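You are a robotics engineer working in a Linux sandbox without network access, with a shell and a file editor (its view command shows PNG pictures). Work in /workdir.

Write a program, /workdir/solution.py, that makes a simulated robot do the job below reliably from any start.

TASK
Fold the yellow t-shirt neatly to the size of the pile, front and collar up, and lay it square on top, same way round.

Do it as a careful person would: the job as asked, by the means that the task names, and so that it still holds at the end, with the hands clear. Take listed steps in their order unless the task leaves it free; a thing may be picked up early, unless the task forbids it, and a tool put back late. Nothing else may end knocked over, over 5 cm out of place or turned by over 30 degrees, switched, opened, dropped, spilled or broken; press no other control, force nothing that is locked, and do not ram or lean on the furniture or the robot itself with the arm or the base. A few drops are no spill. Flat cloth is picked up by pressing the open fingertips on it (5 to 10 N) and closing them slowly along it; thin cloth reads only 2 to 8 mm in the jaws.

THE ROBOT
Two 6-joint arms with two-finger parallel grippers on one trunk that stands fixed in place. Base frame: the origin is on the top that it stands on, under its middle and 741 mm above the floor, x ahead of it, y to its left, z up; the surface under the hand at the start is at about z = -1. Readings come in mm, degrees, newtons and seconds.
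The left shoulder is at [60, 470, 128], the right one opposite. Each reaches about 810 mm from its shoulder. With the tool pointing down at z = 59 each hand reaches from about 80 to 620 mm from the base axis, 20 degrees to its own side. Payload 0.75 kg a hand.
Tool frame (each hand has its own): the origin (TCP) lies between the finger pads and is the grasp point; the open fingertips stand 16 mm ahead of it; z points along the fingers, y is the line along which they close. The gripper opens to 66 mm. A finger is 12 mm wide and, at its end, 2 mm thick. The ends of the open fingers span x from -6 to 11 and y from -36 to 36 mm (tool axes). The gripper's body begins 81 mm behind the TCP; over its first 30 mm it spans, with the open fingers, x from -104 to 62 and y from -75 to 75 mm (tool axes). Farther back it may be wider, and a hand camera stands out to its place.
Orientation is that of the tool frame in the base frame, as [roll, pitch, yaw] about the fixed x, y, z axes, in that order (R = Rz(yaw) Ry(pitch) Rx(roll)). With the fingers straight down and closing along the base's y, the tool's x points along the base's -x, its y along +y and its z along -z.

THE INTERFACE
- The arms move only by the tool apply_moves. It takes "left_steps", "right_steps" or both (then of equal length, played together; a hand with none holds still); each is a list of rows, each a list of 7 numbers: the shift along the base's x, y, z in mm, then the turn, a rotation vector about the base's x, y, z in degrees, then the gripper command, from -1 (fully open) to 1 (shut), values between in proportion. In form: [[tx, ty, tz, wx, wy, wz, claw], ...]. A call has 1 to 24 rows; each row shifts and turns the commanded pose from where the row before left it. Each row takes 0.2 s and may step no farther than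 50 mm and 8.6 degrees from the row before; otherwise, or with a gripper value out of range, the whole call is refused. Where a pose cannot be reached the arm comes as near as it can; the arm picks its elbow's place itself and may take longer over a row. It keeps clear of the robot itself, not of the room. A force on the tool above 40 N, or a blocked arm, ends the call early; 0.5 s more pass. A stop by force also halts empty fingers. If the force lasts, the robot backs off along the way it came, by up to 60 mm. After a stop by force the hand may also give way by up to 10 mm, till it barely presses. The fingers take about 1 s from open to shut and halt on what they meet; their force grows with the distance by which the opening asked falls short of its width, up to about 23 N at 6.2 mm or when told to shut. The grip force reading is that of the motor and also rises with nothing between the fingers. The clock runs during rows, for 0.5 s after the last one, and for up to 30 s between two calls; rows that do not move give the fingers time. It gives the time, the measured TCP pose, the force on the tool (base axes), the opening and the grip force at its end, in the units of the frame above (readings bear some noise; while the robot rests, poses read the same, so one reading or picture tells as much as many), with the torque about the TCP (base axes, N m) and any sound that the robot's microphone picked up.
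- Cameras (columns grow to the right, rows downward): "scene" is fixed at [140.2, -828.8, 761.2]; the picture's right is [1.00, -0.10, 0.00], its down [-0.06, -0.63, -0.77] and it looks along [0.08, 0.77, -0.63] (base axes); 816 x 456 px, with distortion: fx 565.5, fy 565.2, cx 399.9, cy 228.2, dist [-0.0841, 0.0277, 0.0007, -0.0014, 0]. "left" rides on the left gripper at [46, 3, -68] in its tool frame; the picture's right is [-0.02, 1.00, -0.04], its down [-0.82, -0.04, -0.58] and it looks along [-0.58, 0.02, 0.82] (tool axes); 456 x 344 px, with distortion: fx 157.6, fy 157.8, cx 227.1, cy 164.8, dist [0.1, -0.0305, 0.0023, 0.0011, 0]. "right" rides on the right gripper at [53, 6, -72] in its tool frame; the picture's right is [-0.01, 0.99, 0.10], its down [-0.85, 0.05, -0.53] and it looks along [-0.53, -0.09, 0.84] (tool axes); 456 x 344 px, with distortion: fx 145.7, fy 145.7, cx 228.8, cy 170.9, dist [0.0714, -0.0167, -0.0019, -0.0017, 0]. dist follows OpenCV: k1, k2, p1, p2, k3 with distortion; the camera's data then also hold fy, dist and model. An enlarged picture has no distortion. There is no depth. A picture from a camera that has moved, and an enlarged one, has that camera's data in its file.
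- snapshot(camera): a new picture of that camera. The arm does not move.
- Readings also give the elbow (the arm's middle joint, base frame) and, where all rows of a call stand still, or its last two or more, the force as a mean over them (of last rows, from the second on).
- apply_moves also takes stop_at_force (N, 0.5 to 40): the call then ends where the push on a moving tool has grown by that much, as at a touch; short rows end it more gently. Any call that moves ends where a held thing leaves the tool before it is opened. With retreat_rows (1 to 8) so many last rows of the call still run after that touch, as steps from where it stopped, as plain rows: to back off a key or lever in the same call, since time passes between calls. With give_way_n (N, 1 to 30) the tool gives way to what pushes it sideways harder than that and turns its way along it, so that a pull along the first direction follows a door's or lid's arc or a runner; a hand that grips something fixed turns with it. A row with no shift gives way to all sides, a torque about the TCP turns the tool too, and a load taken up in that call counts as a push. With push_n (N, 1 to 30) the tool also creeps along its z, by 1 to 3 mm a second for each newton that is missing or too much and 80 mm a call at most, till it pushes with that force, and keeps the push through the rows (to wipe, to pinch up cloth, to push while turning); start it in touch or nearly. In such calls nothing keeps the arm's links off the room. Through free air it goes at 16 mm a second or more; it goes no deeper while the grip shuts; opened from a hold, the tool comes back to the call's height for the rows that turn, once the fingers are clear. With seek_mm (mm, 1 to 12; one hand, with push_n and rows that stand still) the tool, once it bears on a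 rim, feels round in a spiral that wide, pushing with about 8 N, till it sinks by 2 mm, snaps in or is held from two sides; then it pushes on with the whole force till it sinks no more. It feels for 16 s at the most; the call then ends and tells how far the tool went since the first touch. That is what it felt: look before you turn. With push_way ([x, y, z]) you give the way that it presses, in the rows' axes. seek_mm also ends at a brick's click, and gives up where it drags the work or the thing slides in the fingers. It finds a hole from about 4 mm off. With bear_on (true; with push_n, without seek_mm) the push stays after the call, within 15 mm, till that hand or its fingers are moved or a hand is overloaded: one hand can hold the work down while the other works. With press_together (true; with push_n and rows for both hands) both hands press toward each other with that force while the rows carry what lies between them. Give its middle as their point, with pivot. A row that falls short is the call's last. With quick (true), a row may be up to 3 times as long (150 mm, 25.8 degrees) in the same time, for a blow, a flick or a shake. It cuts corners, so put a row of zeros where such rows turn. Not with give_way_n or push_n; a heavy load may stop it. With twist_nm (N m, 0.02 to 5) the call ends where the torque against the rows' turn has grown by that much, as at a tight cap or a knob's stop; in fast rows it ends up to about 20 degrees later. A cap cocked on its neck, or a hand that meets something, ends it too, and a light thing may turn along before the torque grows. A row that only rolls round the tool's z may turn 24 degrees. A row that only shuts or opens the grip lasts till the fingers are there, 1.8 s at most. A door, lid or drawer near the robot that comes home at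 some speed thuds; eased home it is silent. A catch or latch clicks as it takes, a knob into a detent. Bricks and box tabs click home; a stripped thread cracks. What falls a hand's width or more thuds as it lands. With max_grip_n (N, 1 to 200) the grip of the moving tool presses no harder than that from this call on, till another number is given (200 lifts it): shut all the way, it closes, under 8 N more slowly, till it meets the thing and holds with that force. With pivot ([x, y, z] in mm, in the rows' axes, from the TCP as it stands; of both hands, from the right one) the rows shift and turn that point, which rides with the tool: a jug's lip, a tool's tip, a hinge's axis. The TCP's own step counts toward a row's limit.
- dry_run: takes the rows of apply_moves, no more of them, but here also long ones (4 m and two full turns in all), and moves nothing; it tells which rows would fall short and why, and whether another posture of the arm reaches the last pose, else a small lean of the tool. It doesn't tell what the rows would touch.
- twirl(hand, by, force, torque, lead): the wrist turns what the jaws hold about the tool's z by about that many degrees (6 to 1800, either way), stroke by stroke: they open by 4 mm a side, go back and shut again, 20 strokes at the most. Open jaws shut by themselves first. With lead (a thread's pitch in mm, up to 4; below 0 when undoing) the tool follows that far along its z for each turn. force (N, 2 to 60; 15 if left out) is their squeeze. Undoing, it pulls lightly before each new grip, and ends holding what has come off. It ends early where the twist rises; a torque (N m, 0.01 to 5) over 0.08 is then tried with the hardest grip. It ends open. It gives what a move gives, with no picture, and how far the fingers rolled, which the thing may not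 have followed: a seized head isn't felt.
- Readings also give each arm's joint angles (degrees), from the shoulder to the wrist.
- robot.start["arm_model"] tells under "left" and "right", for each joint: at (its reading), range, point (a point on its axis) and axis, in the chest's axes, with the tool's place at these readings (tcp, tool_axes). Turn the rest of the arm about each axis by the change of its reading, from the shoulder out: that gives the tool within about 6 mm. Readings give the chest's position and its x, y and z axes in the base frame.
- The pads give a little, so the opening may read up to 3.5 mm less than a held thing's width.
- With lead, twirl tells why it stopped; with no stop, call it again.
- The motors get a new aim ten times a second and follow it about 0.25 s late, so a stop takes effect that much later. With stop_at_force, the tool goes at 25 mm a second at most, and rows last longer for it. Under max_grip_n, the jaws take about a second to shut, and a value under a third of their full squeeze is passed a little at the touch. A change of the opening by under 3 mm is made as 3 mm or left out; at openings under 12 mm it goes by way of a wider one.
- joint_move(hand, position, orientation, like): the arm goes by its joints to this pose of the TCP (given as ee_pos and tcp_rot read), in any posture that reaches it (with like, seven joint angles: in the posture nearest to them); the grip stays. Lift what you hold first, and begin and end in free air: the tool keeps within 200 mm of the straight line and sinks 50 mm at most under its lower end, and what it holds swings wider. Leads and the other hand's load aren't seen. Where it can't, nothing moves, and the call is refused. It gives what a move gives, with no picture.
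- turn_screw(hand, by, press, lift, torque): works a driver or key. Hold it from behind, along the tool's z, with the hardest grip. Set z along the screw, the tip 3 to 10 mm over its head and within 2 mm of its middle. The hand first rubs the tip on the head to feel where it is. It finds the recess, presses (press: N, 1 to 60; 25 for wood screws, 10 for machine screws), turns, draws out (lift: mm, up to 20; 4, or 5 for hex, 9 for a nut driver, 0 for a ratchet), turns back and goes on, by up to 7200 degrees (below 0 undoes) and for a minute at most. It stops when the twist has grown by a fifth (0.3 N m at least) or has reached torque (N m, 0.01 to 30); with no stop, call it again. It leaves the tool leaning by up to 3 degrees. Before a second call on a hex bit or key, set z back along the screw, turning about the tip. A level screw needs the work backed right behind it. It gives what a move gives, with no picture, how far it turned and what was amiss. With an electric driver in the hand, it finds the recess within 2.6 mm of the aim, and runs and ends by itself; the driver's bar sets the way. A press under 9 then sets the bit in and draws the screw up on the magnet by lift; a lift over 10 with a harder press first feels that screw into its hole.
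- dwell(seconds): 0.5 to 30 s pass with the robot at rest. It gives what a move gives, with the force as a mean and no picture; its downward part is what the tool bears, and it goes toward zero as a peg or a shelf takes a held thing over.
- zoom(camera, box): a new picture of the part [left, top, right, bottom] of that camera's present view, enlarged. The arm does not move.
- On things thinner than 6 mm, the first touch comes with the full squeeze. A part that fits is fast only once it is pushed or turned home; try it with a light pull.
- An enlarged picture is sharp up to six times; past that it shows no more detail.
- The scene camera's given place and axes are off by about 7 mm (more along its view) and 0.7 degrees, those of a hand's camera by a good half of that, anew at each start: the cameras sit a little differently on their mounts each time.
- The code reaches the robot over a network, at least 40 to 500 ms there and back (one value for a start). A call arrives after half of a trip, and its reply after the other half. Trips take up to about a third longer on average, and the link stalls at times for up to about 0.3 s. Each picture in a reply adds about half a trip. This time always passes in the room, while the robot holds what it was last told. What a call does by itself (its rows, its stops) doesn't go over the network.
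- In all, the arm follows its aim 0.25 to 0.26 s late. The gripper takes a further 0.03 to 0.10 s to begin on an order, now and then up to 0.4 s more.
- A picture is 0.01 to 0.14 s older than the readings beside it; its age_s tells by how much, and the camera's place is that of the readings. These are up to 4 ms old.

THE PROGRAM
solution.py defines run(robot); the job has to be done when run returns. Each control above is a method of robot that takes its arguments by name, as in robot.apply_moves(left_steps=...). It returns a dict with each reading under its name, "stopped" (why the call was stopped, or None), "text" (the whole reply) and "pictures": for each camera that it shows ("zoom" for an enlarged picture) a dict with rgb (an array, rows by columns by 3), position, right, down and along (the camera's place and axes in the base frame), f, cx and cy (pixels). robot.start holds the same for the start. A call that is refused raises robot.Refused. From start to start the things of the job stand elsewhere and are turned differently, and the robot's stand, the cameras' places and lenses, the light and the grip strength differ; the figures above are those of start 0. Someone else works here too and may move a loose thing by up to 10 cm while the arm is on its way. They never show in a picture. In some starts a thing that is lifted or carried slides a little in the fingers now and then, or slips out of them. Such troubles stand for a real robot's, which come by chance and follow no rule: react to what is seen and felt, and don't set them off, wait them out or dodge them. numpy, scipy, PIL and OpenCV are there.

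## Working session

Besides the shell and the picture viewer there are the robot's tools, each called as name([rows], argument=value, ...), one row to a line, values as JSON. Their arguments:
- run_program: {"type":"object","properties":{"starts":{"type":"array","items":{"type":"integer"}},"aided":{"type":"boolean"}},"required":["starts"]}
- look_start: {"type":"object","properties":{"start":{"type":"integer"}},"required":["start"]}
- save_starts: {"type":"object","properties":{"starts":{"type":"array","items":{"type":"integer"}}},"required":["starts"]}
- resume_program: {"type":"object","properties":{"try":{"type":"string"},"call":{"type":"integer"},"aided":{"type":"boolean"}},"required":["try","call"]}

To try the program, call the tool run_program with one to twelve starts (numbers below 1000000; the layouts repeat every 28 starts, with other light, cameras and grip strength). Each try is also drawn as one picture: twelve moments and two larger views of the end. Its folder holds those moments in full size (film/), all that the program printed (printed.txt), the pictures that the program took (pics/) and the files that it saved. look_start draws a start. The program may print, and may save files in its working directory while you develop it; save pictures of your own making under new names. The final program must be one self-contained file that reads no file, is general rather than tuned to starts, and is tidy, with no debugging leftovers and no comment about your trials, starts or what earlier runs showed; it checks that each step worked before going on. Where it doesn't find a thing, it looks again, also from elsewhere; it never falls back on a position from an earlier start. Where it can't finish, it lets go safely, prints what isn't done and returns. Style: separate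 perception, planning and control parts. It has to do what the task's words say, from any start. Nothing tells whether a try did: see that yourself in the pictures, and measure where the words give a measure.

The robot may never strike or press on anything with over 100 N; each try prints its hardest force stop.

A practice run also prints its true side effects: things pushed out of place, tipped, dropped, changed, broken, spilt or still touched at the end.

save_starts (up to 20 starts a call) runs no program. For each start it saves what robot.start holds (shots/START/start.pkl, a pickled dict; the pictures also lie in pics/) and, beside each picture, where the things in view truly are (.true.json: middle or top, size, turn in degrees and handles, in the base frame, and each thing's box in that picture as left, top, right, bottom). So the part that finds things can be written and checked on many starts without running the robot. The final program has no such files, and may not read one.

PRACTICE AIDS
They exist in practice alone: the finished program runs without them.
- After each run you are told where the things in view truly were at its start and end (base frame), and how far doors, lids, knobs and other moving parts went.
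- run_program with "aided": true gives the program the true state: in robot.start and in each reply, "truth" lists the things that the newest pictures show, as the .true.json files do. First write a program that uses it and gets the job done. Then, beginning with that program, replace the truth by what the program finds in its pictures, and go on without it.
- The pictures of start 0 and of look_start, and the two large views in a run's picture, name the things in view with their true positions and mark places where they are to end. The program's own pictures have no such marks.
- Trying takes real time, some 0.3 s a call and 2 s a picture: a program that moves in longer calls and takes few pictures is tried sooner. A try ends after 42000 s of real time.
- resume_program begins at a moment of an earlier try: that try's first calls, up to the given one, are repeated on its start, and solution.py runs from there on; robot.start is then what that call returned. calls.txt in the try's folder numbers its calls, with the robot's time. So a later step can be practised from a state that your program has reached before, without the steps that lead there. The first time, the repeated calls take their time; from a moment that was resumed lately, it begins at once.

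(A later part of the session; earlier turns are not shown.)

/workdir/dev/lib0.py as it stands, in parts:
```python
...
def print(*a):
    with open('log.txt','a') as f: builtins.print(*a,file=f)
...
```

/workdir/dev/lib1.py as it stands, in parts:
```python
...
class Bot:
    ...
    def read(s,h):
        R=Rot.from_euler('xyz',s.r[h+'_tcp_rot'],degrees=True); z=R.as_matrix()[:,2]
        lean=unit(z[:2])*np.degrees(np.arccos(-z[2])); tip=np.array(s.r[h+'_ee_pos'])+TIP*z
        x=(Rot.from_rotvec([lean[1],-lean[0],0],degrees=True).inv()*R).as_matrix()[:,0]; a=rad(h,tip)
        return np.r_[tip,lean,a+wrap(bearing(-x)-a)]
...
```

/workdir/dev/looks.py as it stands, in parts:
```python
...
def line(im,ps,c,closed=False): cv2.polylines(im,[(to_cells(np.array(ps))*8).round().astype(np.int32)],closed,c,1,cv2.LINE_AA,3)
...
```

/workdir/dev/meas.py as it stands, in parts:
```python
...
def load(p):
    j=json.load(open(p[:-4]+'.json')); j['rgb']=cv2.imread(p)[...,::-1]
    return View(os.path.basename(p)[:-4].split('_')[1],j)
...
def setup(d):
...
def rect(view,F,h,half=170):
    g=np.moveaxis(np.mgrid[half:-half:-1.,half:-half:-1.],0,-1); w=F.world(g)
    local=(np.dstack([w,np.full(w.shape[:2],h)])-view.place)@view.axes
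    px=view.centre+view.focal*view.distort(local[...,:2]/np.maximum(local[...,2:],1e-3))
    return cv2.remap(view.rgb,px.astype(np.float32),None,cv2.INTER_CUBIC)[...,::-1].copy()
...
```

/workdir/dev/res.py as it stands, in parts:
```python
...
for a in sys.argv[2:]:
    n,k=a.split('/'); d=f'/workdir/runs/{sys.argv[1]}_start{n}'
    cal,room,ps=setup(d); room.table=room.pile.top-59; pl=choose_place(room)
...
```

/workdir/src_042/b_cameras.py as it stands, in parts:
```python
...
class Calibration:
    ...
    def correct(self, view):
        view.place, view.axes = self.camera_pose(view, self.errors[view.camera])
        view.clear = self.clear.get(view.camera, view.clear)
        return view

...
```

run_program(starts=[152,153,154,155,156,157,158,159,160,161,162,163])

```text
start 152: the program ran to its end; ended at 1712 s after 1191 calls; force stops 0; side effects: none; picture: runs/043_start152/film.png
truly, at the start (base frame, mm): yellow t-shirt middle [101.0, 117.0, 17.0], its own corners (two of the hem, then the upper outer ends) [[116.0, 105.0, -7.0], [101.0, 170.0, -7.0], [91.0, 211.0, -3.0], [142.0, 27.0, -8.0]], the middle of its top edge [135.0, 227.0, -7.0], 24% lying open; price sign middle [529.0, -288.0, 43.0], turned -52.0 degrees; folded yellow t-shirt middle [212.0, -247.0, 44.0], turned -53.0 degrees; folded yellow t-shirt middle [221.0, -246.0, 22.0], turned -52.0 degrees; folded yellow t-shirt middle [213.0, -246.0, 2.0], turned -55.0 degrees; picnic flask middle [310.0, -813.0, 78.0], turned -86.0 degrees; paper plates box middle [623.0, -780.0, 152.0], turned -78.0 degrees; picnic beaker middle [215.0, -820.0, 33.0], turned -86.0 degrees
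truly, at the end (base frame, mm): yellow t-shirt middle [197.0, -246.0, 73.0], its own corners (two of the hem, then the upper outer ends) [[235.0, -182.0, 63.0], [272.0, -264.0, 73.0], [202.0, -229.0, 85.0], [246.0, -209.0, 77.0]], the middle of its top edge [300.0, -190.0, 58.0], 27% lying open; folded yellow t-shirt middle [210.0, -241.0, 44.0], turned -56.0 degrees; folded yellow t-shirt middle [220.0, -243.0, 22.0], turned -54.0 degrees; folded yellow t-shirt middle [213.0, -246.0, 2.0], turned -55.0 degrees
The t-shirt is folded and lies on the pile.

start 153: the program ran to its end; ended at 300 s after 228 calls; force stops 0; side effects: none; picture: runs/043_start153/film.png
truly, at the start (base frame, mm): yellow t-shirt middle [227.0, 161.0, 21.0], its own corners (two of the hem, then the upper outer ends) [[246.0, 162.0, -4.0], [192.0, 201.0, -4.0], [158.0, 226.0, 0.0], [317.0, 120.0, -4.0]], the middle of its top edge [181.0, 266.0, -3.0], 24% lying open; picnic flask middle [351.0, -759.0, 81.0], turned -84.0 degrees; folded yellow t-shirt middle [249.0, -205.0, 47.0], turned -102.0 degrees; folded yellow t-shirt middle [257.0, -212.0, 26.0], turned -101.0 degrees; price sign middle [573.0, -225.0, 47.0], turned -111.0 degrees; folded yellow t-shirt middle [252.0, -203.0, 5.0], turned -104.0 degrees; paper plates box middle [663.0, -716.0, 155.0], turned -76.0 degrees; picnic beaker middle [256.0, -769.0, 36.0], turned -84.0 degrees; picnic beaker middle [162.0, -779.0, 36.0], turned -84.0 degrees
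truly, at the end (base frame, mm): yellow t-shirt middle [231.0, -197.0, 75.0], its own corners (two of the hem, then the upper outer ends) [[291.0, -158.0, 67.0], [279.0, -238.0, 67.0], [282.0, -184.0, 81.0], [281.0, -232.0, 71.0]], the middle of its top edge [361.0, -211.0, 59.0], 30% lying open; folded yellow t-shirt middle [249.0, -205.0, 47.0], turned -102.0 degrees; folded yellow t-shirt middle [257.0, -212.0, 26.0], turned -101.0 degrees; picnic flask middle [351.0, -759.0, 81.0], turned -84.0 degrees; folded yellow t-shirt middle [252.0, -203.0, 5.0], turned -104.0 degrees
The t-shirt is folded and lies on the pile.

start 154: the program ran to its end; ended at 410 s after 226 calls; force stops 0; side effects: none; picture: runs/043_start154/film.png
truly, at the start (base frame, mm): yellow t-shirt middle [180.0, 159.0, 23.0], its own corners (two of the hem, then the upper outer ends) [[199.0, 163.0, -2.0], [141.0, 195.0, -2.0], [103.0, 216.0, 2.0], [274.0, 129.0, -2.0]], the middle of its top edge [122.0, 259.0, -2.0], 24% lying open; price sign middle [552.0, -229.0, 49.0], turned -117.0 degrees; picnic flask middle [333.0, -824.0, 83.0], turned -84.0 degrees; paper plates box middle [645.0, -781.0, 157.0], turned -76.0 degrees; picnic beaker middle [238.0, -834.0, 38.0], turned -84.0 degrees; folded yellow t-shirt middle [104.0, -173.0, 49.0], turned -98.0 degrees; folded yellow t-shirt middle [114.0, -182.0, 28.0], turned -97.0 degrees
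truly, at the end (base frame, mm): yellow t-shirt middle [91.0, -171.0, 76.0], its own corners (two of the hem, then the upper outer ends) [[165.0, -121.0, 64.0], [132.0, -241.0, 73.0], [130.0, -218.0, 71.0], [129.0, -193.0, 69.0]], the middle of its top edge [215.0, -198.0, 60.0], 29% lying open
The t-shirt is folded and lies on the pile.

start 155: the program ran to its end; ended at 335 s after 247 calls; force stops 0; side effects: none; picture: runs/043_start155/film.png
truly, at the start (base frame, mm): yellow t-shirt middle [197.0, 92.0, 20.0], its own corners (two of the hem, then the upper outer ends) [[214.0, 83.0, -4.0], [188.0, 145.0, -4.0], [171.0, 184.0, 0.0], [253.0, 11.0, -4.0]], the middle of its top edge [212.0, 206.0, -4.0], 24% lying open; price sign middle [512.0, -214.0, 46.0], turned -53.0 degrees; folded yellow t-shirt middle [165.0, -234.0, 47.0], turned -96.0 degrees; folded yellow t-shirt middle [175.0, -243.0, 26.0], turned -95.0 degrees; folded yellow t-shirt middle [169.0, -237.0, 5.0], turned -97.0 degrees; paper plates box middle [609.0, -785.0, 155.0], turned -78.0 degrees
truly, at the end (base frame, mm): yellow t-shirt middle [142.0, -230.0, 75.0], its own corners (two of the hem, then the upper outer ends) [[209.0, -193.0, 74.0], [190.0, -267.0, 76.0], [164.0, -221.0, 80.0], [179.0, -268.0, 84.0]], the middle of its top edge [268.0, -245.0, 59.0], 27% lying open; folded yellow t-shirt middle [165.0, -234.0, 47.0], turned -96.0 degrees; folded yellow t-shirt middle [175.0, -243.0, 26.0], turned -95.0 degrees; folded yellow t-shirt middle [169.0, -237.0, 5.0], turned -97.0 degrees
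The t-shirt is folded and lies on the pile.

start 156: the program ran to its end; ended at 390 s after 223 calls; force stops 0; side effects: none; picture: runs/043_start156/film.png
truly, at the start (base frame, mm): yellow t-shirt middle [234.0, 15.0, 22.0], its own corners (two of the hem, then the upper outer ends) [[247.0, 2.0, -3.0], [241.0, 68.0, -3.0], [237.0, 110.0, 1.0], [261.0, -80.0, -3.0]], the middle of its top edge [284.0, 119.0, -2.0], 24% lying open; folded yellow t-shirt middle [276.0, -285.0, 48.0], turned -61.0 degrees; folded yellow t-shirt middle [285.0, -286.0, 27.0], turned -60.0 degrees; folded yellow t-shirt middle [278.0, -285.0, 6.0], turned -62.0 degrees; price sign middle [542.0, -320.0, 48.0], turned -150.0 degrees
truly, at the end (base frame, mm): yellow t-shirt middle [264.0, -290.0, 75.0], its own corners (two of the hem, then the upper outer ends) [[321.0, -190.0, 69.0], [332.0, -296.0, 79.0], [278.0, -232.0, 82.0], [305.0, -316.0, 83.0]], the middle of its top edge [368.0, -236.0, 60.0], 28% lying open; folded yellow t-shirt middle [276.0, -285.0, 48.0], turned -61.0 degrees; folded yellow t-shirt middle [285.0, -286.0, 27.0], turned -60.0 degrees; folded yellow t-shirt middle [278.0, -285.0, 6.0], turned -62.0 degrees
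The t-shirt is folded and lies on the pile.

start 157: the program ran to its end; ended at 305 s after 227 calls; force stops 0; side effects: none; picture: runs/043_start157/film.png
truly, at the start (base frame, mm): yellow t-shirt middle [182.0, 112.0, 24.0], its own corners (two of the hem, then the upper outer ends) [[200.0, 106.0, 0.0], [163.0, 162.0, 0.0], [140.0, 197.0, 4.0], [251.0, 41.0, 0.0]], the middle of its top edge [176.0, 226.0, 0.0], 24% lying open; price sign middle [565.0, -233.0, 50.0], turned -69.0 degrees; picnic flask middle [316.0, -792.0, 85.0], turned -85.0 degrees; paper plates box middle [629.0, -753.0, 159.0], turned -77.0 degrees; folded yellow t-shirt middle [130.0, -203.0, 51.0], turned -66.0 degrees; picnic beaker middle [222.0, -800.0, 40.0], turned -85.0 degrees; folded yellow t-shirt middle [141.0, -201.0, 29.0], turned -65.0 degrees; folded yellow t-shirt middle [134.0, -197.0, 9.0], turned -67.0 degrees
truly, at the end (base frame, mm): yellow t-shirt middle [120.0, -211.0, 79.0], its own corners (two of the hem, then the upper outer ends) [[166.0, -158.0, 70.0], [183.0, -211.0, 68.0], [192.0, -262.0, 64.0], [183.0, -215.0, 71.0]], the middle of its top edge [236.0, -162.0, 63.0], 29% lying open; folded yellow t-shirt middle [130.0, -203.0, 51.0], turned -66.0 degrees; folded yellow t-shirt middle [141.0, -201.0, 29.0], turned -65.0 degrees
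The t-shirt is folded and lies on the pile.

start 158: the program ran to its end; ended at 341 s after 243 calls; force stops 0; side effects: none; picture: runs/043_start158/film.png
truly, at the start (base frame, mm): yellow t-shirt middle [276.0, 110.0, 25.0], its own corners (two of the hem, then the upper outer ends) [[291.0, 99.0, 0.0], [272.0, 163.0, 0.0], [259.0, 204.0, 4.0], [323.0, 23.0, 0.0]], the middle of its top edge [303.0, 222.0, 0.0], 24% lying open; price sign middle [426.0, -309.0, 51.0], turned -100.0 degrees; folded yellow t-shirt middle [224.0, -270.0, 51.0], turned -70.0 degrees; folded yellow t-shirt middle [234.0, -273.0, 30.0], turned -69.0 degrees; folded yellow t-shirt middle [226.0, -270.0, 9.0], turned -72.0 degrees; paper plates box middle [519.0, -860.0, 159.0], turned -88.0 degrees; picnic flask middle [204.0, -836.0, 85.0], turned -96.0 degrees
truly, at the end (base frame, mm): yellow t-shirt middle [208.0, -279.0, 79.0], its own corners (two of the hem, then the upper outer ends) [[239.0, -207.0, 84.0], [289.0, -291.0, 80.0], [266.0, -278.0, 94.0], [259.0, -299.0, 86.0]], the middle of its top edge [319.0, -242.0, 63.0], 28% lying open; folded yellow t-shirt middle [224.0, -270.0, 51.0], turned -70.0 degrees; folded yellow t-shirt middle [234.0, -273.0, 30.0], turned -69.0 degrees; price sign middle [426.0, -309.0, 51.0], turned -100.0 degrees; folded yellow t-shirt middle [226.0, -270.0, 9.0], turned -72.0 degrees
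The t-shirt is folded and lies on the pile.

start 159: the program ran to its end; ended at 375 s after 243 calls; force stops 0; side effects: none; picture: runs/043_start159/film.png
truly, at the start (base frame, mm): yellow t-shirt middle [207.0, 97.0, 18.0], its own corners (two of the hem, then the upper outer ends) [[225.0, 91.0, -7.0], [187.0, 146.0, -6.0], [162.0, 180.0, -2.0], [278.0, 29.0, -7.0]], the middle of its top edge [197.0, 211.0, -6.0], 24% lying open; price sign middle [497.0, -260.0, 44.0], turned -103.0 degrees; picnic flask middle [314.0, -775.0, 78.0], turned -87.0 degrees; paper plates box middle [629.0, -751.0, 152.0], turned -79.0 degrees; folded yellow t-shirt middle [129.0, -225.0, 44.0], turned -112.0 degrees; folded yellow t-shirt middle [136.0, -228.0, 23.0], turned -111.0 degrees; picnic beaker middle [219.0, -780.0, 33.0], turned -87.0 degrees; folded yellow t-shirt middle [132.0, -219.0, 2.0], turned -114.0 degrees
truly, at the end (base frame, mm): yellow t-shirt middle [110.0, -212.0, 69.0], its own corners (two of the hem, then the upper outer ends) [[195.0, -200.0, 68.0], [155.0, -291.0, 64.0], [172.0, -212.0, 70.0], [132.0, -254.0, 71.0]], the middle of its top edge [220.0, -250.0, 58.0], 29% lying open; folded yellow t-shirt middle [129.0, -225.0, 44.0], turned -112.0 degrees; folded yellow t-shirt middle [136.0, -228.0, 23.0], turned -111.0 degrees; picnic flask middle [314.0, -775.0, 78.0], turned -87.0 degrees
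The t-shirt is folded and lies on the pile.

start 160: the program ran to its end; ended at 389 s after 225 calls; force stops 0; side effects: none; picture: runs/043_start160/film.png
truly, at the start (base frame, mm): yellow t-shirt middle [246.0, 130.0, 22.0], its own corners (two of the hem, then the upper outer ends) [[260.0, 117.0, -3.0], [250.0, 183.0, -3.0], [242.0, 225.0, 1.0], [281.0, 37.0, -3.0]], the middle of its top edge [288.0, 237.0, -2.0], 24% lying open; price sign middle [509.0, -329.0, 48.0], turned -53.0 degrees; paper plates box middle [502.0, -815.0, 156.0], turned -87.0 degrees; folded yellow t-shirt middle [137.0, -238.0, 48.0], turned -83.0 degrees; folded yellow t-shirt middle [143.0, -228.0, 6.0], turned -85.0 degrees
truly, at the end (base frame, mm): yellow t-shirt middle [118.0, -239.0, 75.0], its own corners (two of the hem, then the upper outer ends) [[189.0, -174.0, 60.0], [165.0, -261.0, 75.0], [150.0, -222.0, 81.0], [167.0, -255.0, 76.0]], the middle of its top edge [244.0, -225.0, 60.0], 30% lying open; folded yellow t-shirt middle [137.0, -238.0, 48.0], turned -83.0 degrees; folded yellow t-shirt middle [149.0, -234.0, 27.0], turned -82.0 degrees; price sign middle [509.0, -329.0, 48.0], turned -53.0 degrees
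The t-shirt is folded and lies on the pile.

start 161: the program ran to its end; ended at 840 s after 512 calls; force stops 0; side effects: none; picture: runs/043_start161/film.png
truly, at the start (base frame, mm): yellow t-shirt middle [197.0, 35.0, 23.0], its own corners (two of the hem, then the upper outer ends) [[215.0, 29.0, -1.0], [177.0, 84.0, -1.0], [152.0, 118.0, 3.0], [269.0, -33.0, -2.0]], the middle of its top edge [187.0, 149.0, -1.0], 24% lying open; folded yellow t-shirt middle [174.0, -245.0, 50.0], turned -106.0 degrees; folded yellow t-shirt middle [182.0, -253.0, 28.0], turned -105.0 degrees; folded yellow t-shirt middle [178.0, -244.0, 8.0], turned -107.0 degrees; price sign middle [517.0, -423.0, 49.0], turned -54.0 degrees
truly, at the end (base frame, mm): yellow t-shirt middle [162.0, -242.0, 79.0], its own corners (two of the hem, then the upper outer ends) [[236.0, -237.0, 63.0], [218.0, -298.0, 65.0], [225.0, -209.0, 92.0], [226.0, -216.0, 88.0]], the middle of its top edge [265.0, -284.0, 62.0], 26% lying open; folded yellow t-shirt middle [174.0, -245.0, 50.0], turned -106.0 degrees; folded yellow t-shirt middle [182.0, -253.0, 28.0], turned -105.0 degrees; price sign middle [517.0, -423.0, 49.0], turned -54.0 degrees; folded yellow t-shirt middle [178.0, -244.0, 8.0], turned -107.0 degrees
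The t-shirt is folded and lies on the pile.

start 162: the program ran to its end; ended at 560 s after 370 calls; force stops 0; side effects: none; picture: runs/043_start162/film.png
truly, at the start (base frame, mm): yellow t-shirt middle [149.0, 177.0, 22.0], its own corners (two of the hem, then the upper outer ends) [[166.0, 169.0, -2.0], [137.0, 229.0, -2.0], [118.0, 267.0, 2.0], [208.0, 98.0, -3.0]], the middle of its top edge [158.0, 292.0, -2.0], 24% lying open; folded yellow t-shirt middle [156.0, -268.0, 48.0], turned -122.0 degrees; folded yellow t-shirt middle [162.0, -271.0, 27.0], turned -121.0 degrees; folded yellow t-shirt middle [159.0, -263.0, 7.0], turned -123.0 degrees; price sign middle [514.0, -304.0, 48.0], turned -72.0 degrees
truly, at the end (base frame, mm): yellow t-shirt middle [141.0, -259.0, 74.0], its own corners (two of the hem, then the upper outer ends) [[262.0, -274.0, 74.0], [175.0, -349.0, 66.0], [196.0, -252.0, 79.0], [142.0, -303.0, 74.0]], the middle of its top edge [245.0, -306.0, 70.0], 28% lying open; folded yellow t-shirt middle [156.0, -268.0, 48.0], turned -122.0 degrees; folded yellow t-shirt middle [162.0, -271.0, 27.0], turned -121.0 degrees; folded yellow t-shirt middle [159.0, -263.0, 7.0], turned -123.0 degrees; price sign middle [514.0, -304.0, 48.0], turned -72.0 degrees
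The t-shirt is folded and lies on the pile.

start 163: the program ran to its end; ended at 322 s after 243 calls; force stops 0; side effects: none; picture: runs/043_start163/film.png
truly, at the start (base frame, mm): yellow t-shirt middle [155.0, 224.0, 23.0], its own corners (two of the hem, then the upper outer ends) [[173.0, 220.0, -2.0], [130.0, 271.0, -2.0], [103.0, 303.0, 2.0], [232.0, 162.0, -2.0]], the middle of its top edge [135.0, 337.0, -2.0], 24% lying open; picnic flask middle [370.0, -749.0, 83.0], turned -84.0 degrees; paper plates box middle [682.0, -704.0, 157.0], turned -76.0 degrees; picnic beaker middle [276.0, -760.0, 38.0], turned -84.0 degrees; folded yellow t-shirt middle [146.0, -253.0, 49.0], turned -76.0 degrees; folded yellow t-shirt middle [157.0, -247.0, 28.0], turned -75.0 degrees; price sign middle [605.0, -189.0, 48.0], turned -110.0 degrees; folded yellow t-shirt middle [150.0, -244.0, 7.0], turned -77.0 degrees
truly, at the end (base frame, mm): yellow t-shirt middle [132.0, -265.0, 76.0], its own corners (two of the hem, then the upper outer ends) [[183.0, -189.0, 62.0], [190.0, -296.0, 78.0], [209.0, -237.0, 75.0], [183.0, -283.0, 77.0]], the middle of its top edge [252.0, -236.0, 61.0], 29% lying open; folded yellow t-shirt middle [145.0, -253.0, 49.0], turned -76.0 degrees; folded yellow t-shirt middle [157.0, -247.0, 28.0], turned -75.0 degrees; picnic flask middle [370.0, -749.0, 83.0], turned -84.0 degrees; folded yellow t-shirt middle [150.0, -244.0, 7.0], turned -77.0 degrees
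The t-shirt is folded and lies on the pile.
```

save_starts(starts=[152,153,154,155,156,157,158,159,160,161,162,163])

```text
shots/152: start.pkl, pics/000_scene.true.json, pics/000_right.true.json, pics/000_left.true.json
shots/153: start.pkl, pics/000_scene.true.json, pics/000_right.true.json, pics/000_left.true.json
shots/154: start.pkl, pics/000_scene.true.json, pics/000_right.true.json, pics/000_left.true.json
shots/155: start.pkl, pics/000_scene.true.json, pics/000_right.true.json, pics/000_left.true.json
shots/156: start.pkl, pics/000_scene.true.json, pics/000_right.true.json, pics/000_left.true.json
shots/157: start.pkl, pics/000_scene.true.json, pics/000_right.true.json, pics/000_left.true.json
shots/158: start.pkl, pics/000_scene.true.json, pics/000_right.true.json, pics/000_left.true.json
shots/159: start.pkl, pics/000_scene.true.json, pics/000_right.true.json, pics/000_left.true.json
shots/160: start.pkl, pics/000_scene.true.json, pics/000_right.true.json, pics/000_left.true.json
shots/161: start.pkl, pics/000_scene.true.json, pics/000_right.true.json, pics/000_left.true.json
shots/162: start.pkl, pics/000_scene.true.json, pics/000_right.true.json, pics/000_left.true.json
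shots/163: start.pkl, pics/000_scene.true.json, pics/000_right.true.json, pics/000_left.true.json
```

```bash
cd /workdir/dev; python meas.py 043; python stg.py 043
```

```text
start152 pile [222. 186.] moved [1. 6.] -3deg over(collar,left,fold,right) [ 1.  4.  1. -0.] size-[2. 4.] print angle -4 off [ 13. -11.] looks 7
start153 pile [225. 189.] moved [-0.  0.] -0deg over(collar,left,fold,right) [10. 19. 10.  3.] size-[20. 21.] print angle 6 off [15. 12.] looks 3
start154 pile [221. 186.] moved [0. 1.] -1deg over(collar,left,fold,right) [ 3. 10.  1.  8.] size-[ 4. 18.] print angle 1 off [20. -6.] looks 3
start155 pile [222. 186.] moved [-0. -1.] 0deg over(collar,left,fold,right) [-4.  3.  6.  1.] size-[2. 4.] print angle 0 off [10. -4.] looks 3
start156 pile [224. 188.] moved [-0.  0.] 0deg over(collar,left,fold,right) [1. 5. 2. 2.] size-[3. 7.] print angle -2 off [12. -2.] looks 3
start157 pile [223. 187.] moved [-0. -1.] 0deg over(collar,left,fold,right) [ 8.  4. 12.  4.] size-[20.  8.] print angle -2 off [20. -7.] looks 3
start158 pile [223. 186.] moved [-0. -0.] 0deg over(collar,left,fold,right) [-2.  5. 11.  8.] size-[ 9. 12.] print angle -4 off [ 7. -9.] looks 3
start159 pile [224. 187.] moved [ 0. -0.] 0deg over(collar,left,fold,right) [-6. 10. 14.  7.] size-[ 8. 17.] print angle 2 off [4. 6.] looks 3
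start160 pile [223. 188.] moved [-0.  0.] -0deg over(collar,left,fold,right) [ 3. 10.  9.  6.] size-[11. 16.] print angle 2 off [12. -4.] looks 3
start161 pile [219. 185.] moved [-0. -0.] -0deg over(collar,left,fold,right) [-2. -5.  2.  5.] size-[-0. -0.] print angle 0 off [10. -4.] looks 5
start162 pile [222. 188.] moved [0. 0.] -0deg over(collar,left,fold,right) [-8. 11. 10.  1.] size-[ 2. 12.] print angle 3 off [-3. 16.] looks 3
start163 pile [221. 185.] moved [-0. -0.] 0deg over(collar,left,fold,right) [ 1. -3.  9. 17.] size-[10. 14.] print angle 0 off [ 20. -14.] looks 3
152 .2.2.2.2.r.ll.l.2.l.2.2.2.2.2.2.2.2.r.rl.l.2.P2P.2.2.2.2.2.2.r.ll.l.2.P2P.2.2.2.2.2.2.2.2.2.2.2.2.2.2.2.r.ll.l.2.P2P
153 .2.2.2.l.ll.l.2.P2P
154 .2.2.2.l.ll.l.2.P2P
155 .2.2.2.2.r.ll.l.2.P2P
156 .2.2.2.r.rl.l.2.P2P
157 .2.2.2.r.ll.l.2.P2P
158 .2.2.2.2.r.rl.l.2.P2P
159 .2.2.2.2.l.ll.l.2.P2P
160 .2.2.2.r.ll.l.2.P2P
161 .2.2.2.2.r.rl.l.2.P2P.2.2.2.2.2.2.2.r.ll.l.2.P2P
162 .2.2.2.r.rl.l.l.2.2.2.r.rl.l.2.P2P
163 .2.2.2.2.r.ll.l.2.P2P
```

View /workdir/pics/meas.png

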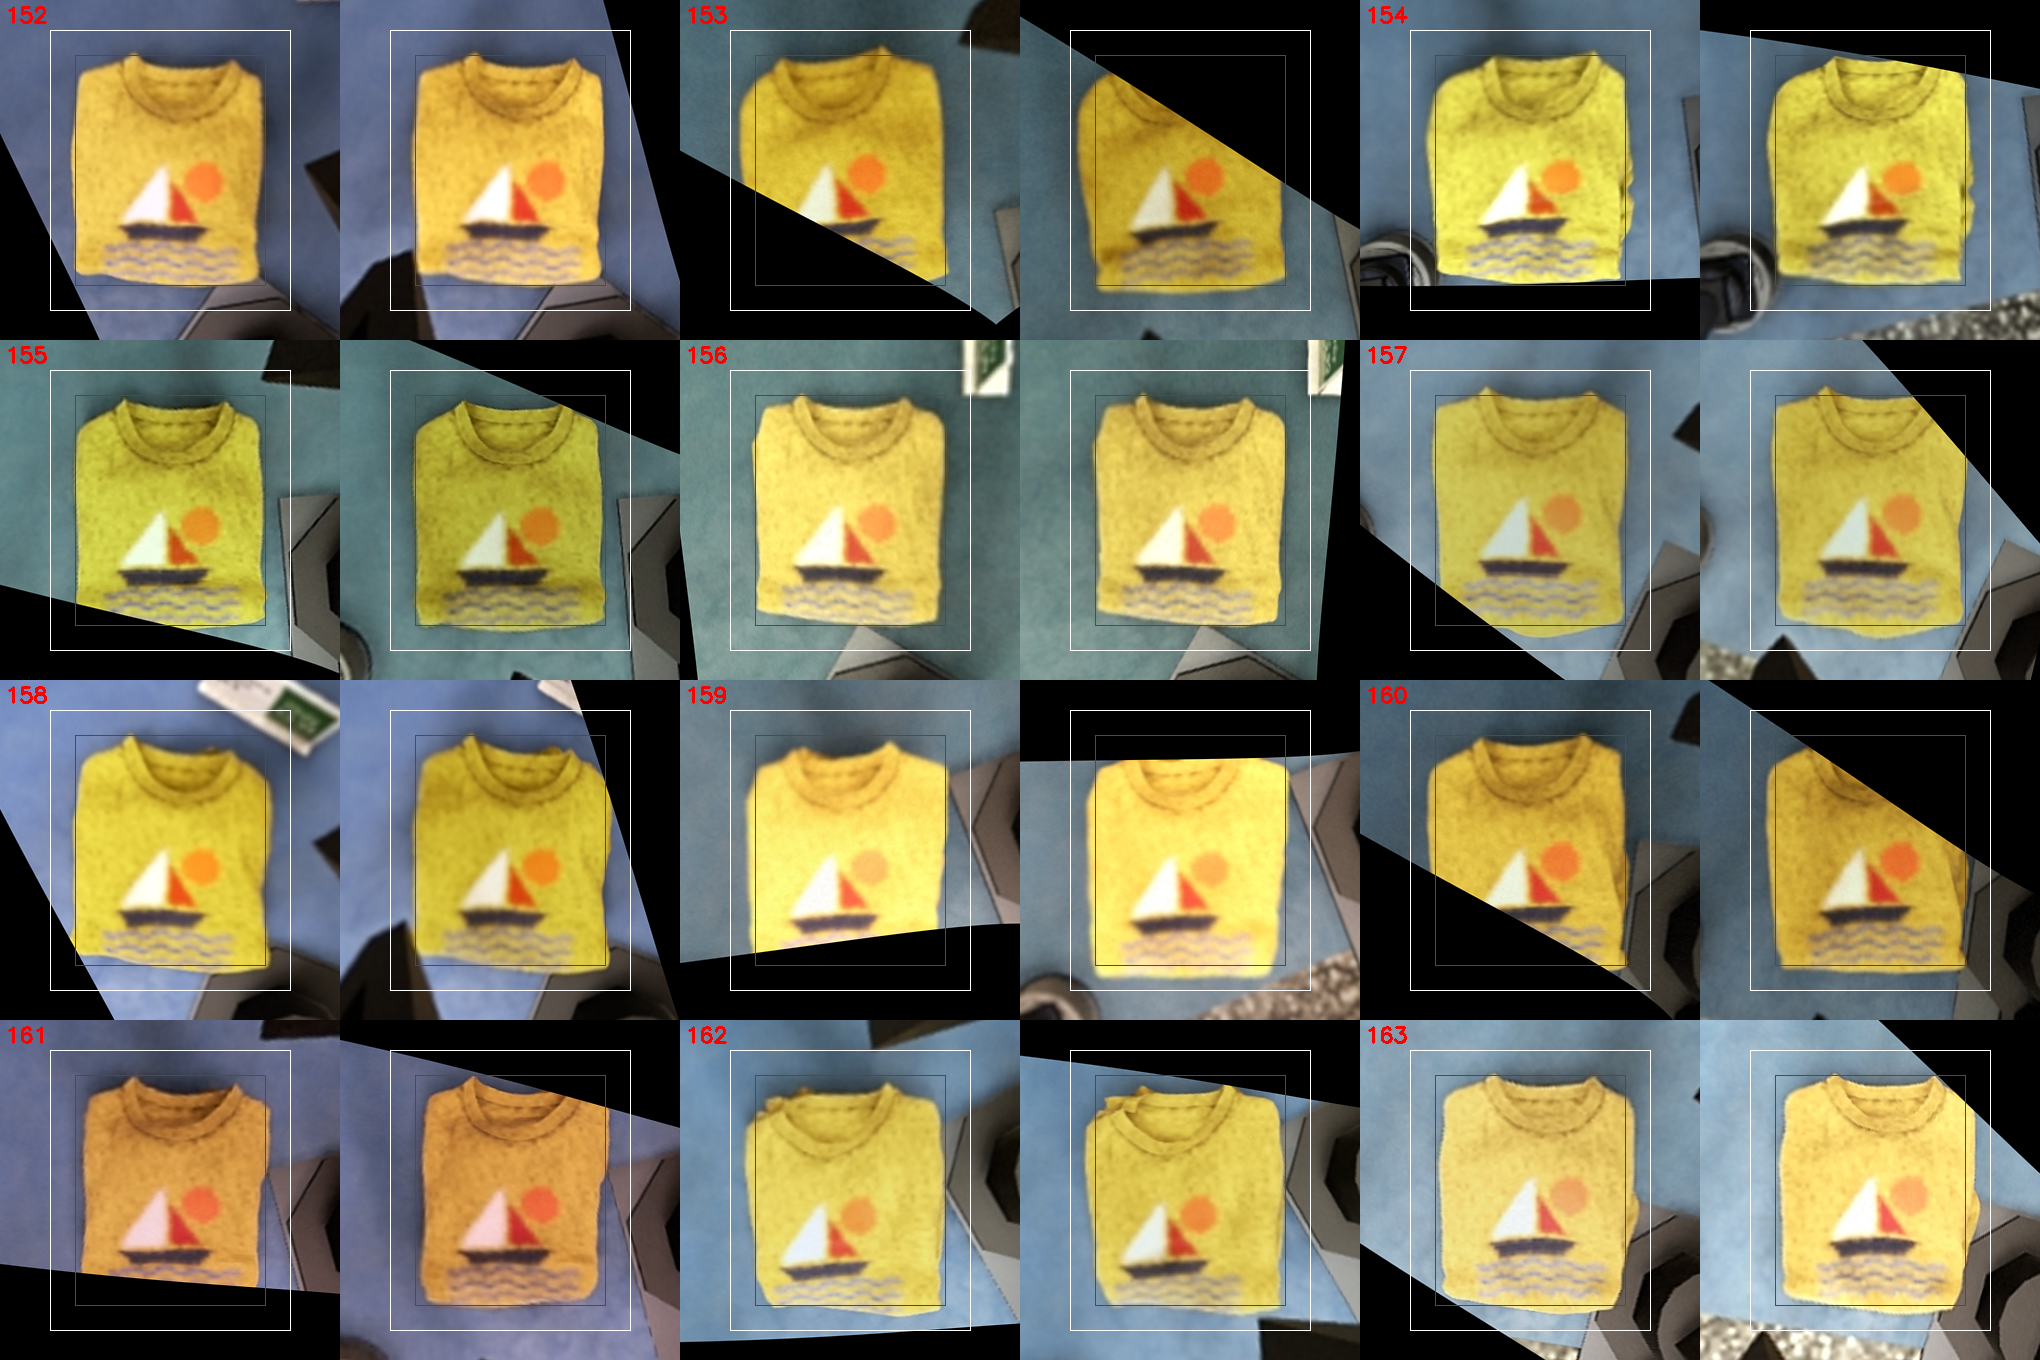

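```bash
cd /workdir/dev; cat > m3.py <<'E'
from meas import *
T=[]
for n in sys.argv[2:]:
    d=f'/workdir/runs/{sys.argv[1]}_start{n}'
    cal,room,ps=setup(d); P=room.pile
    a,b=[rect(cal.correct(load(p)),P.frame,P.top+20,140) for p in ps[-2:]]
    if (a.max(-1)>0).sum()<(b.max(-1)>0).sum(): a,b=b,a
    im=cv2.resize(np.where(a.max(-1,keepdims=True)>0,a,b),None,fx=1.75,fy=1.75,interpolation=cv2.INTER_CUBIC)
    lab=cv2.cvtColor(im,cv2.COLOR_BGR2LAB); lab[...,0]=cv2.createCLAHE(2.5,(3,3)).apply(lab[...,0]); im=cv2.cvtColor(lab,cv2.COLOR_LAB2BGR)
    for y in (150,300): cv2.line(im,(455,y),(481,y),(255,255,255),3)
    cv2.putText(im,n+' (bar 15 mm)',(5,22),0,0.7,(0,0,255),2)
    T.append(im); print(sorted(os.listdir(d+'/film'))[-4:])
cv2.imwrite('/workdir/pics/m3.png',np.hstack(T))
E
python m3.py 043 154 160 162 163
```

```text
['08_228s.png', '09_288s.png', '10_340s.png', '11_410s.png']
['08_211s.png', '09_264s.png', '10_315s.png', '11_389s.png']
['08_279s.png', '09_356s.png', '10_466s.png', '11_560s.png']
['08_196s.png', '09_231s.png', '10_288s.png', '11_322s.png']
```

View /workdir/pics/m3.png

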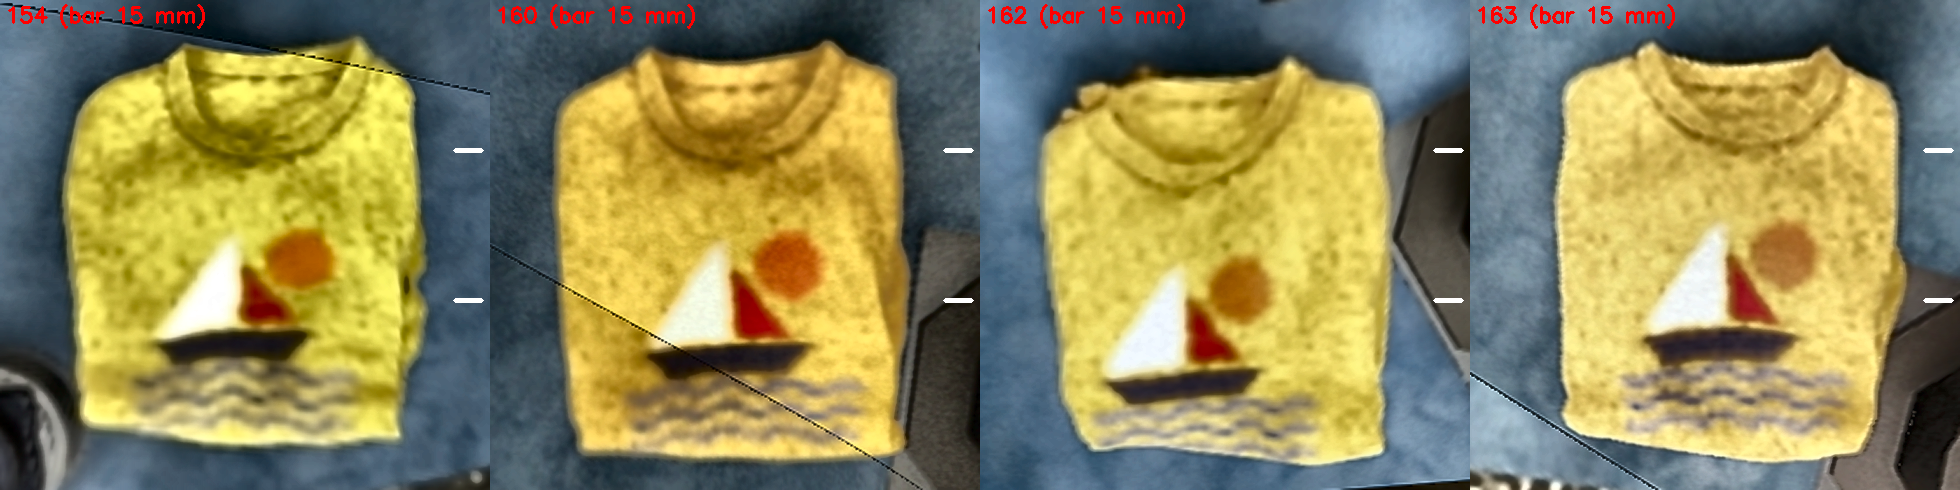

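View /workdir/runs/043_start162/film.png

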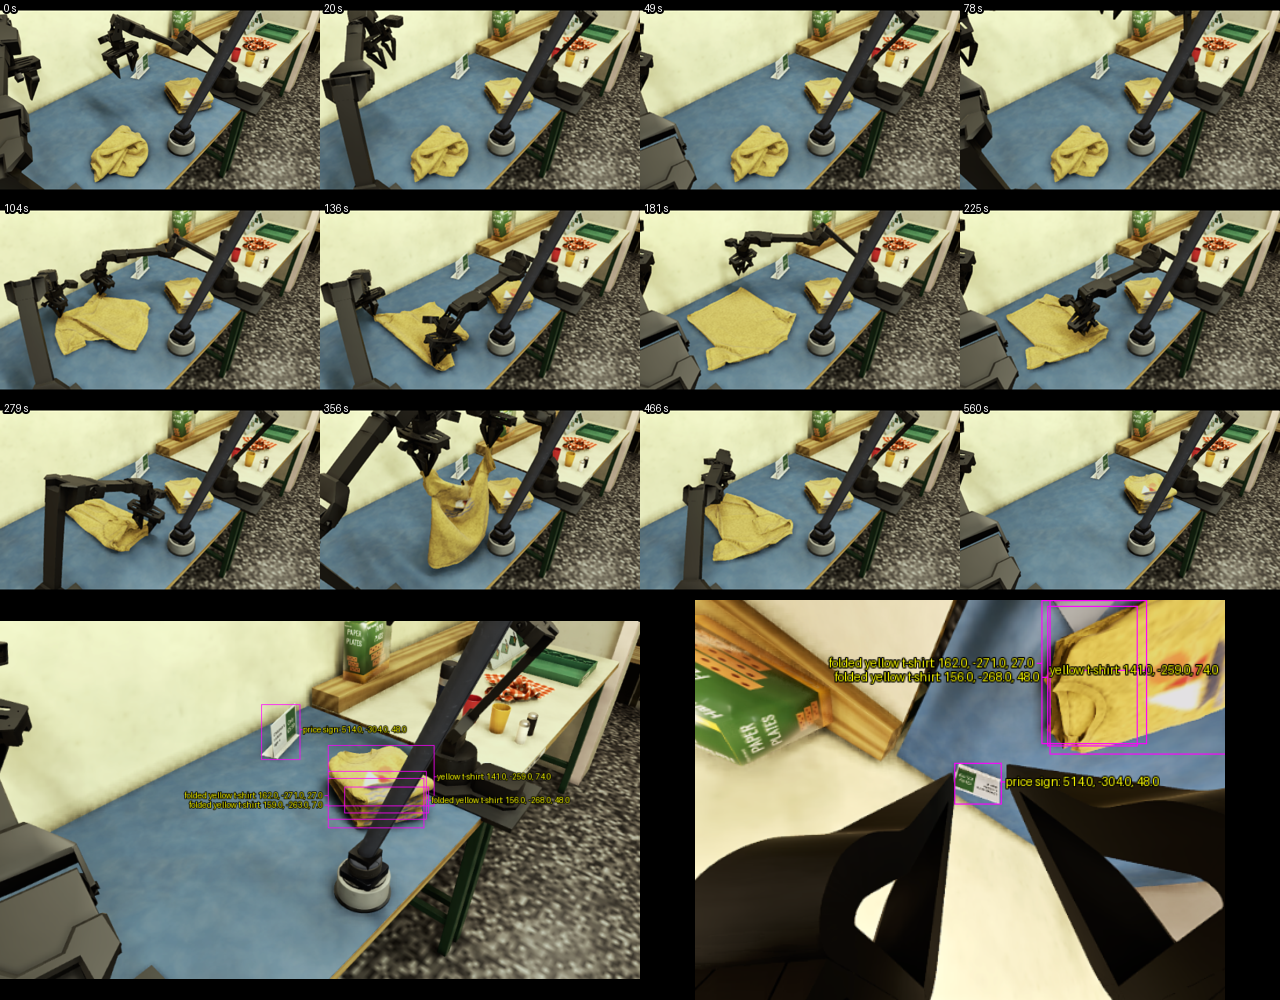

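```bash
cd /workdir; cmp solution.py dev/solution_042.py && echo same; sed -n 1,32p solution.py; grep -n -i "truth\|pickle\|open(\|debug\|todo\|trial\|earlier\|print(" solution.py; python - <<'E'
import ast,re,collections
src=open('/workdir/solution.py').read(); t=ast.parse(src)
words=collections.Counter(re.findall(r'\w+',src))
names=[n.name for n in ast.walk(t) if isinstance(n,(ast.FunctionDef,ast.ClassDef))]+[n.id for n in ast.walk(t) if isinstance(n,ast.Name) and isinstance(n.ctx,ast.Store)]+[(a.asname or a.name) for n in ast.walk(t) if isinstance(n,(ast.Import,ast.ImportFrom)) for a in n.names]
print('used once:',[n for n in set(names) if words[n]==1])
E
```

```text
same
"""Spreads a crumpled t-shirt, folds it to the size of the pile and lays it on top.

Lengths are in mm, angles in degrees, places in the base frame.  A hand's *pose* is six numbers:
the fingertips' place, the lean of the fingers from straight down (a vector in the table's plane)
and the yaw (the heading of the tool's -x side; the jaws close across it).
"""
import re
from contextlib import suppress
from dataclasses import dataclass, replace
from itertools import combinations

import cv2
import numpy as np
from scipy import ndimage
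from scipy.optimize import least_squares
from scipy.spatial.transform import Rotation

HANDS = ("left", "right")
BOTH = np.array([True, True])
UP = np.array([0.0, 0.0, 1.0])


class Setback(Exception):
    """A step could not be planned or did not work; the job may go on after a new look."""


# ======================================================================================
# Geometry and the arms' kinematics
# ======================================================================================

SHOULDER = {"left": np.array([60.0, 470.0, 128.0]), "right": np.array([60.0, -470.0, 128.0])}
SHOULDERS = np.array([SHOULDER[hand][:2] for hand in HANDS])
1623:                print(f"Trying again, since {setback}.")
1635:        print("The t-shirt is folded and lies on the pile.")
1637:        print(f"Not done: the t-shirt does not lie neatly folded on the pile, since {setback}.")
used once: ['run', '__call__']
```

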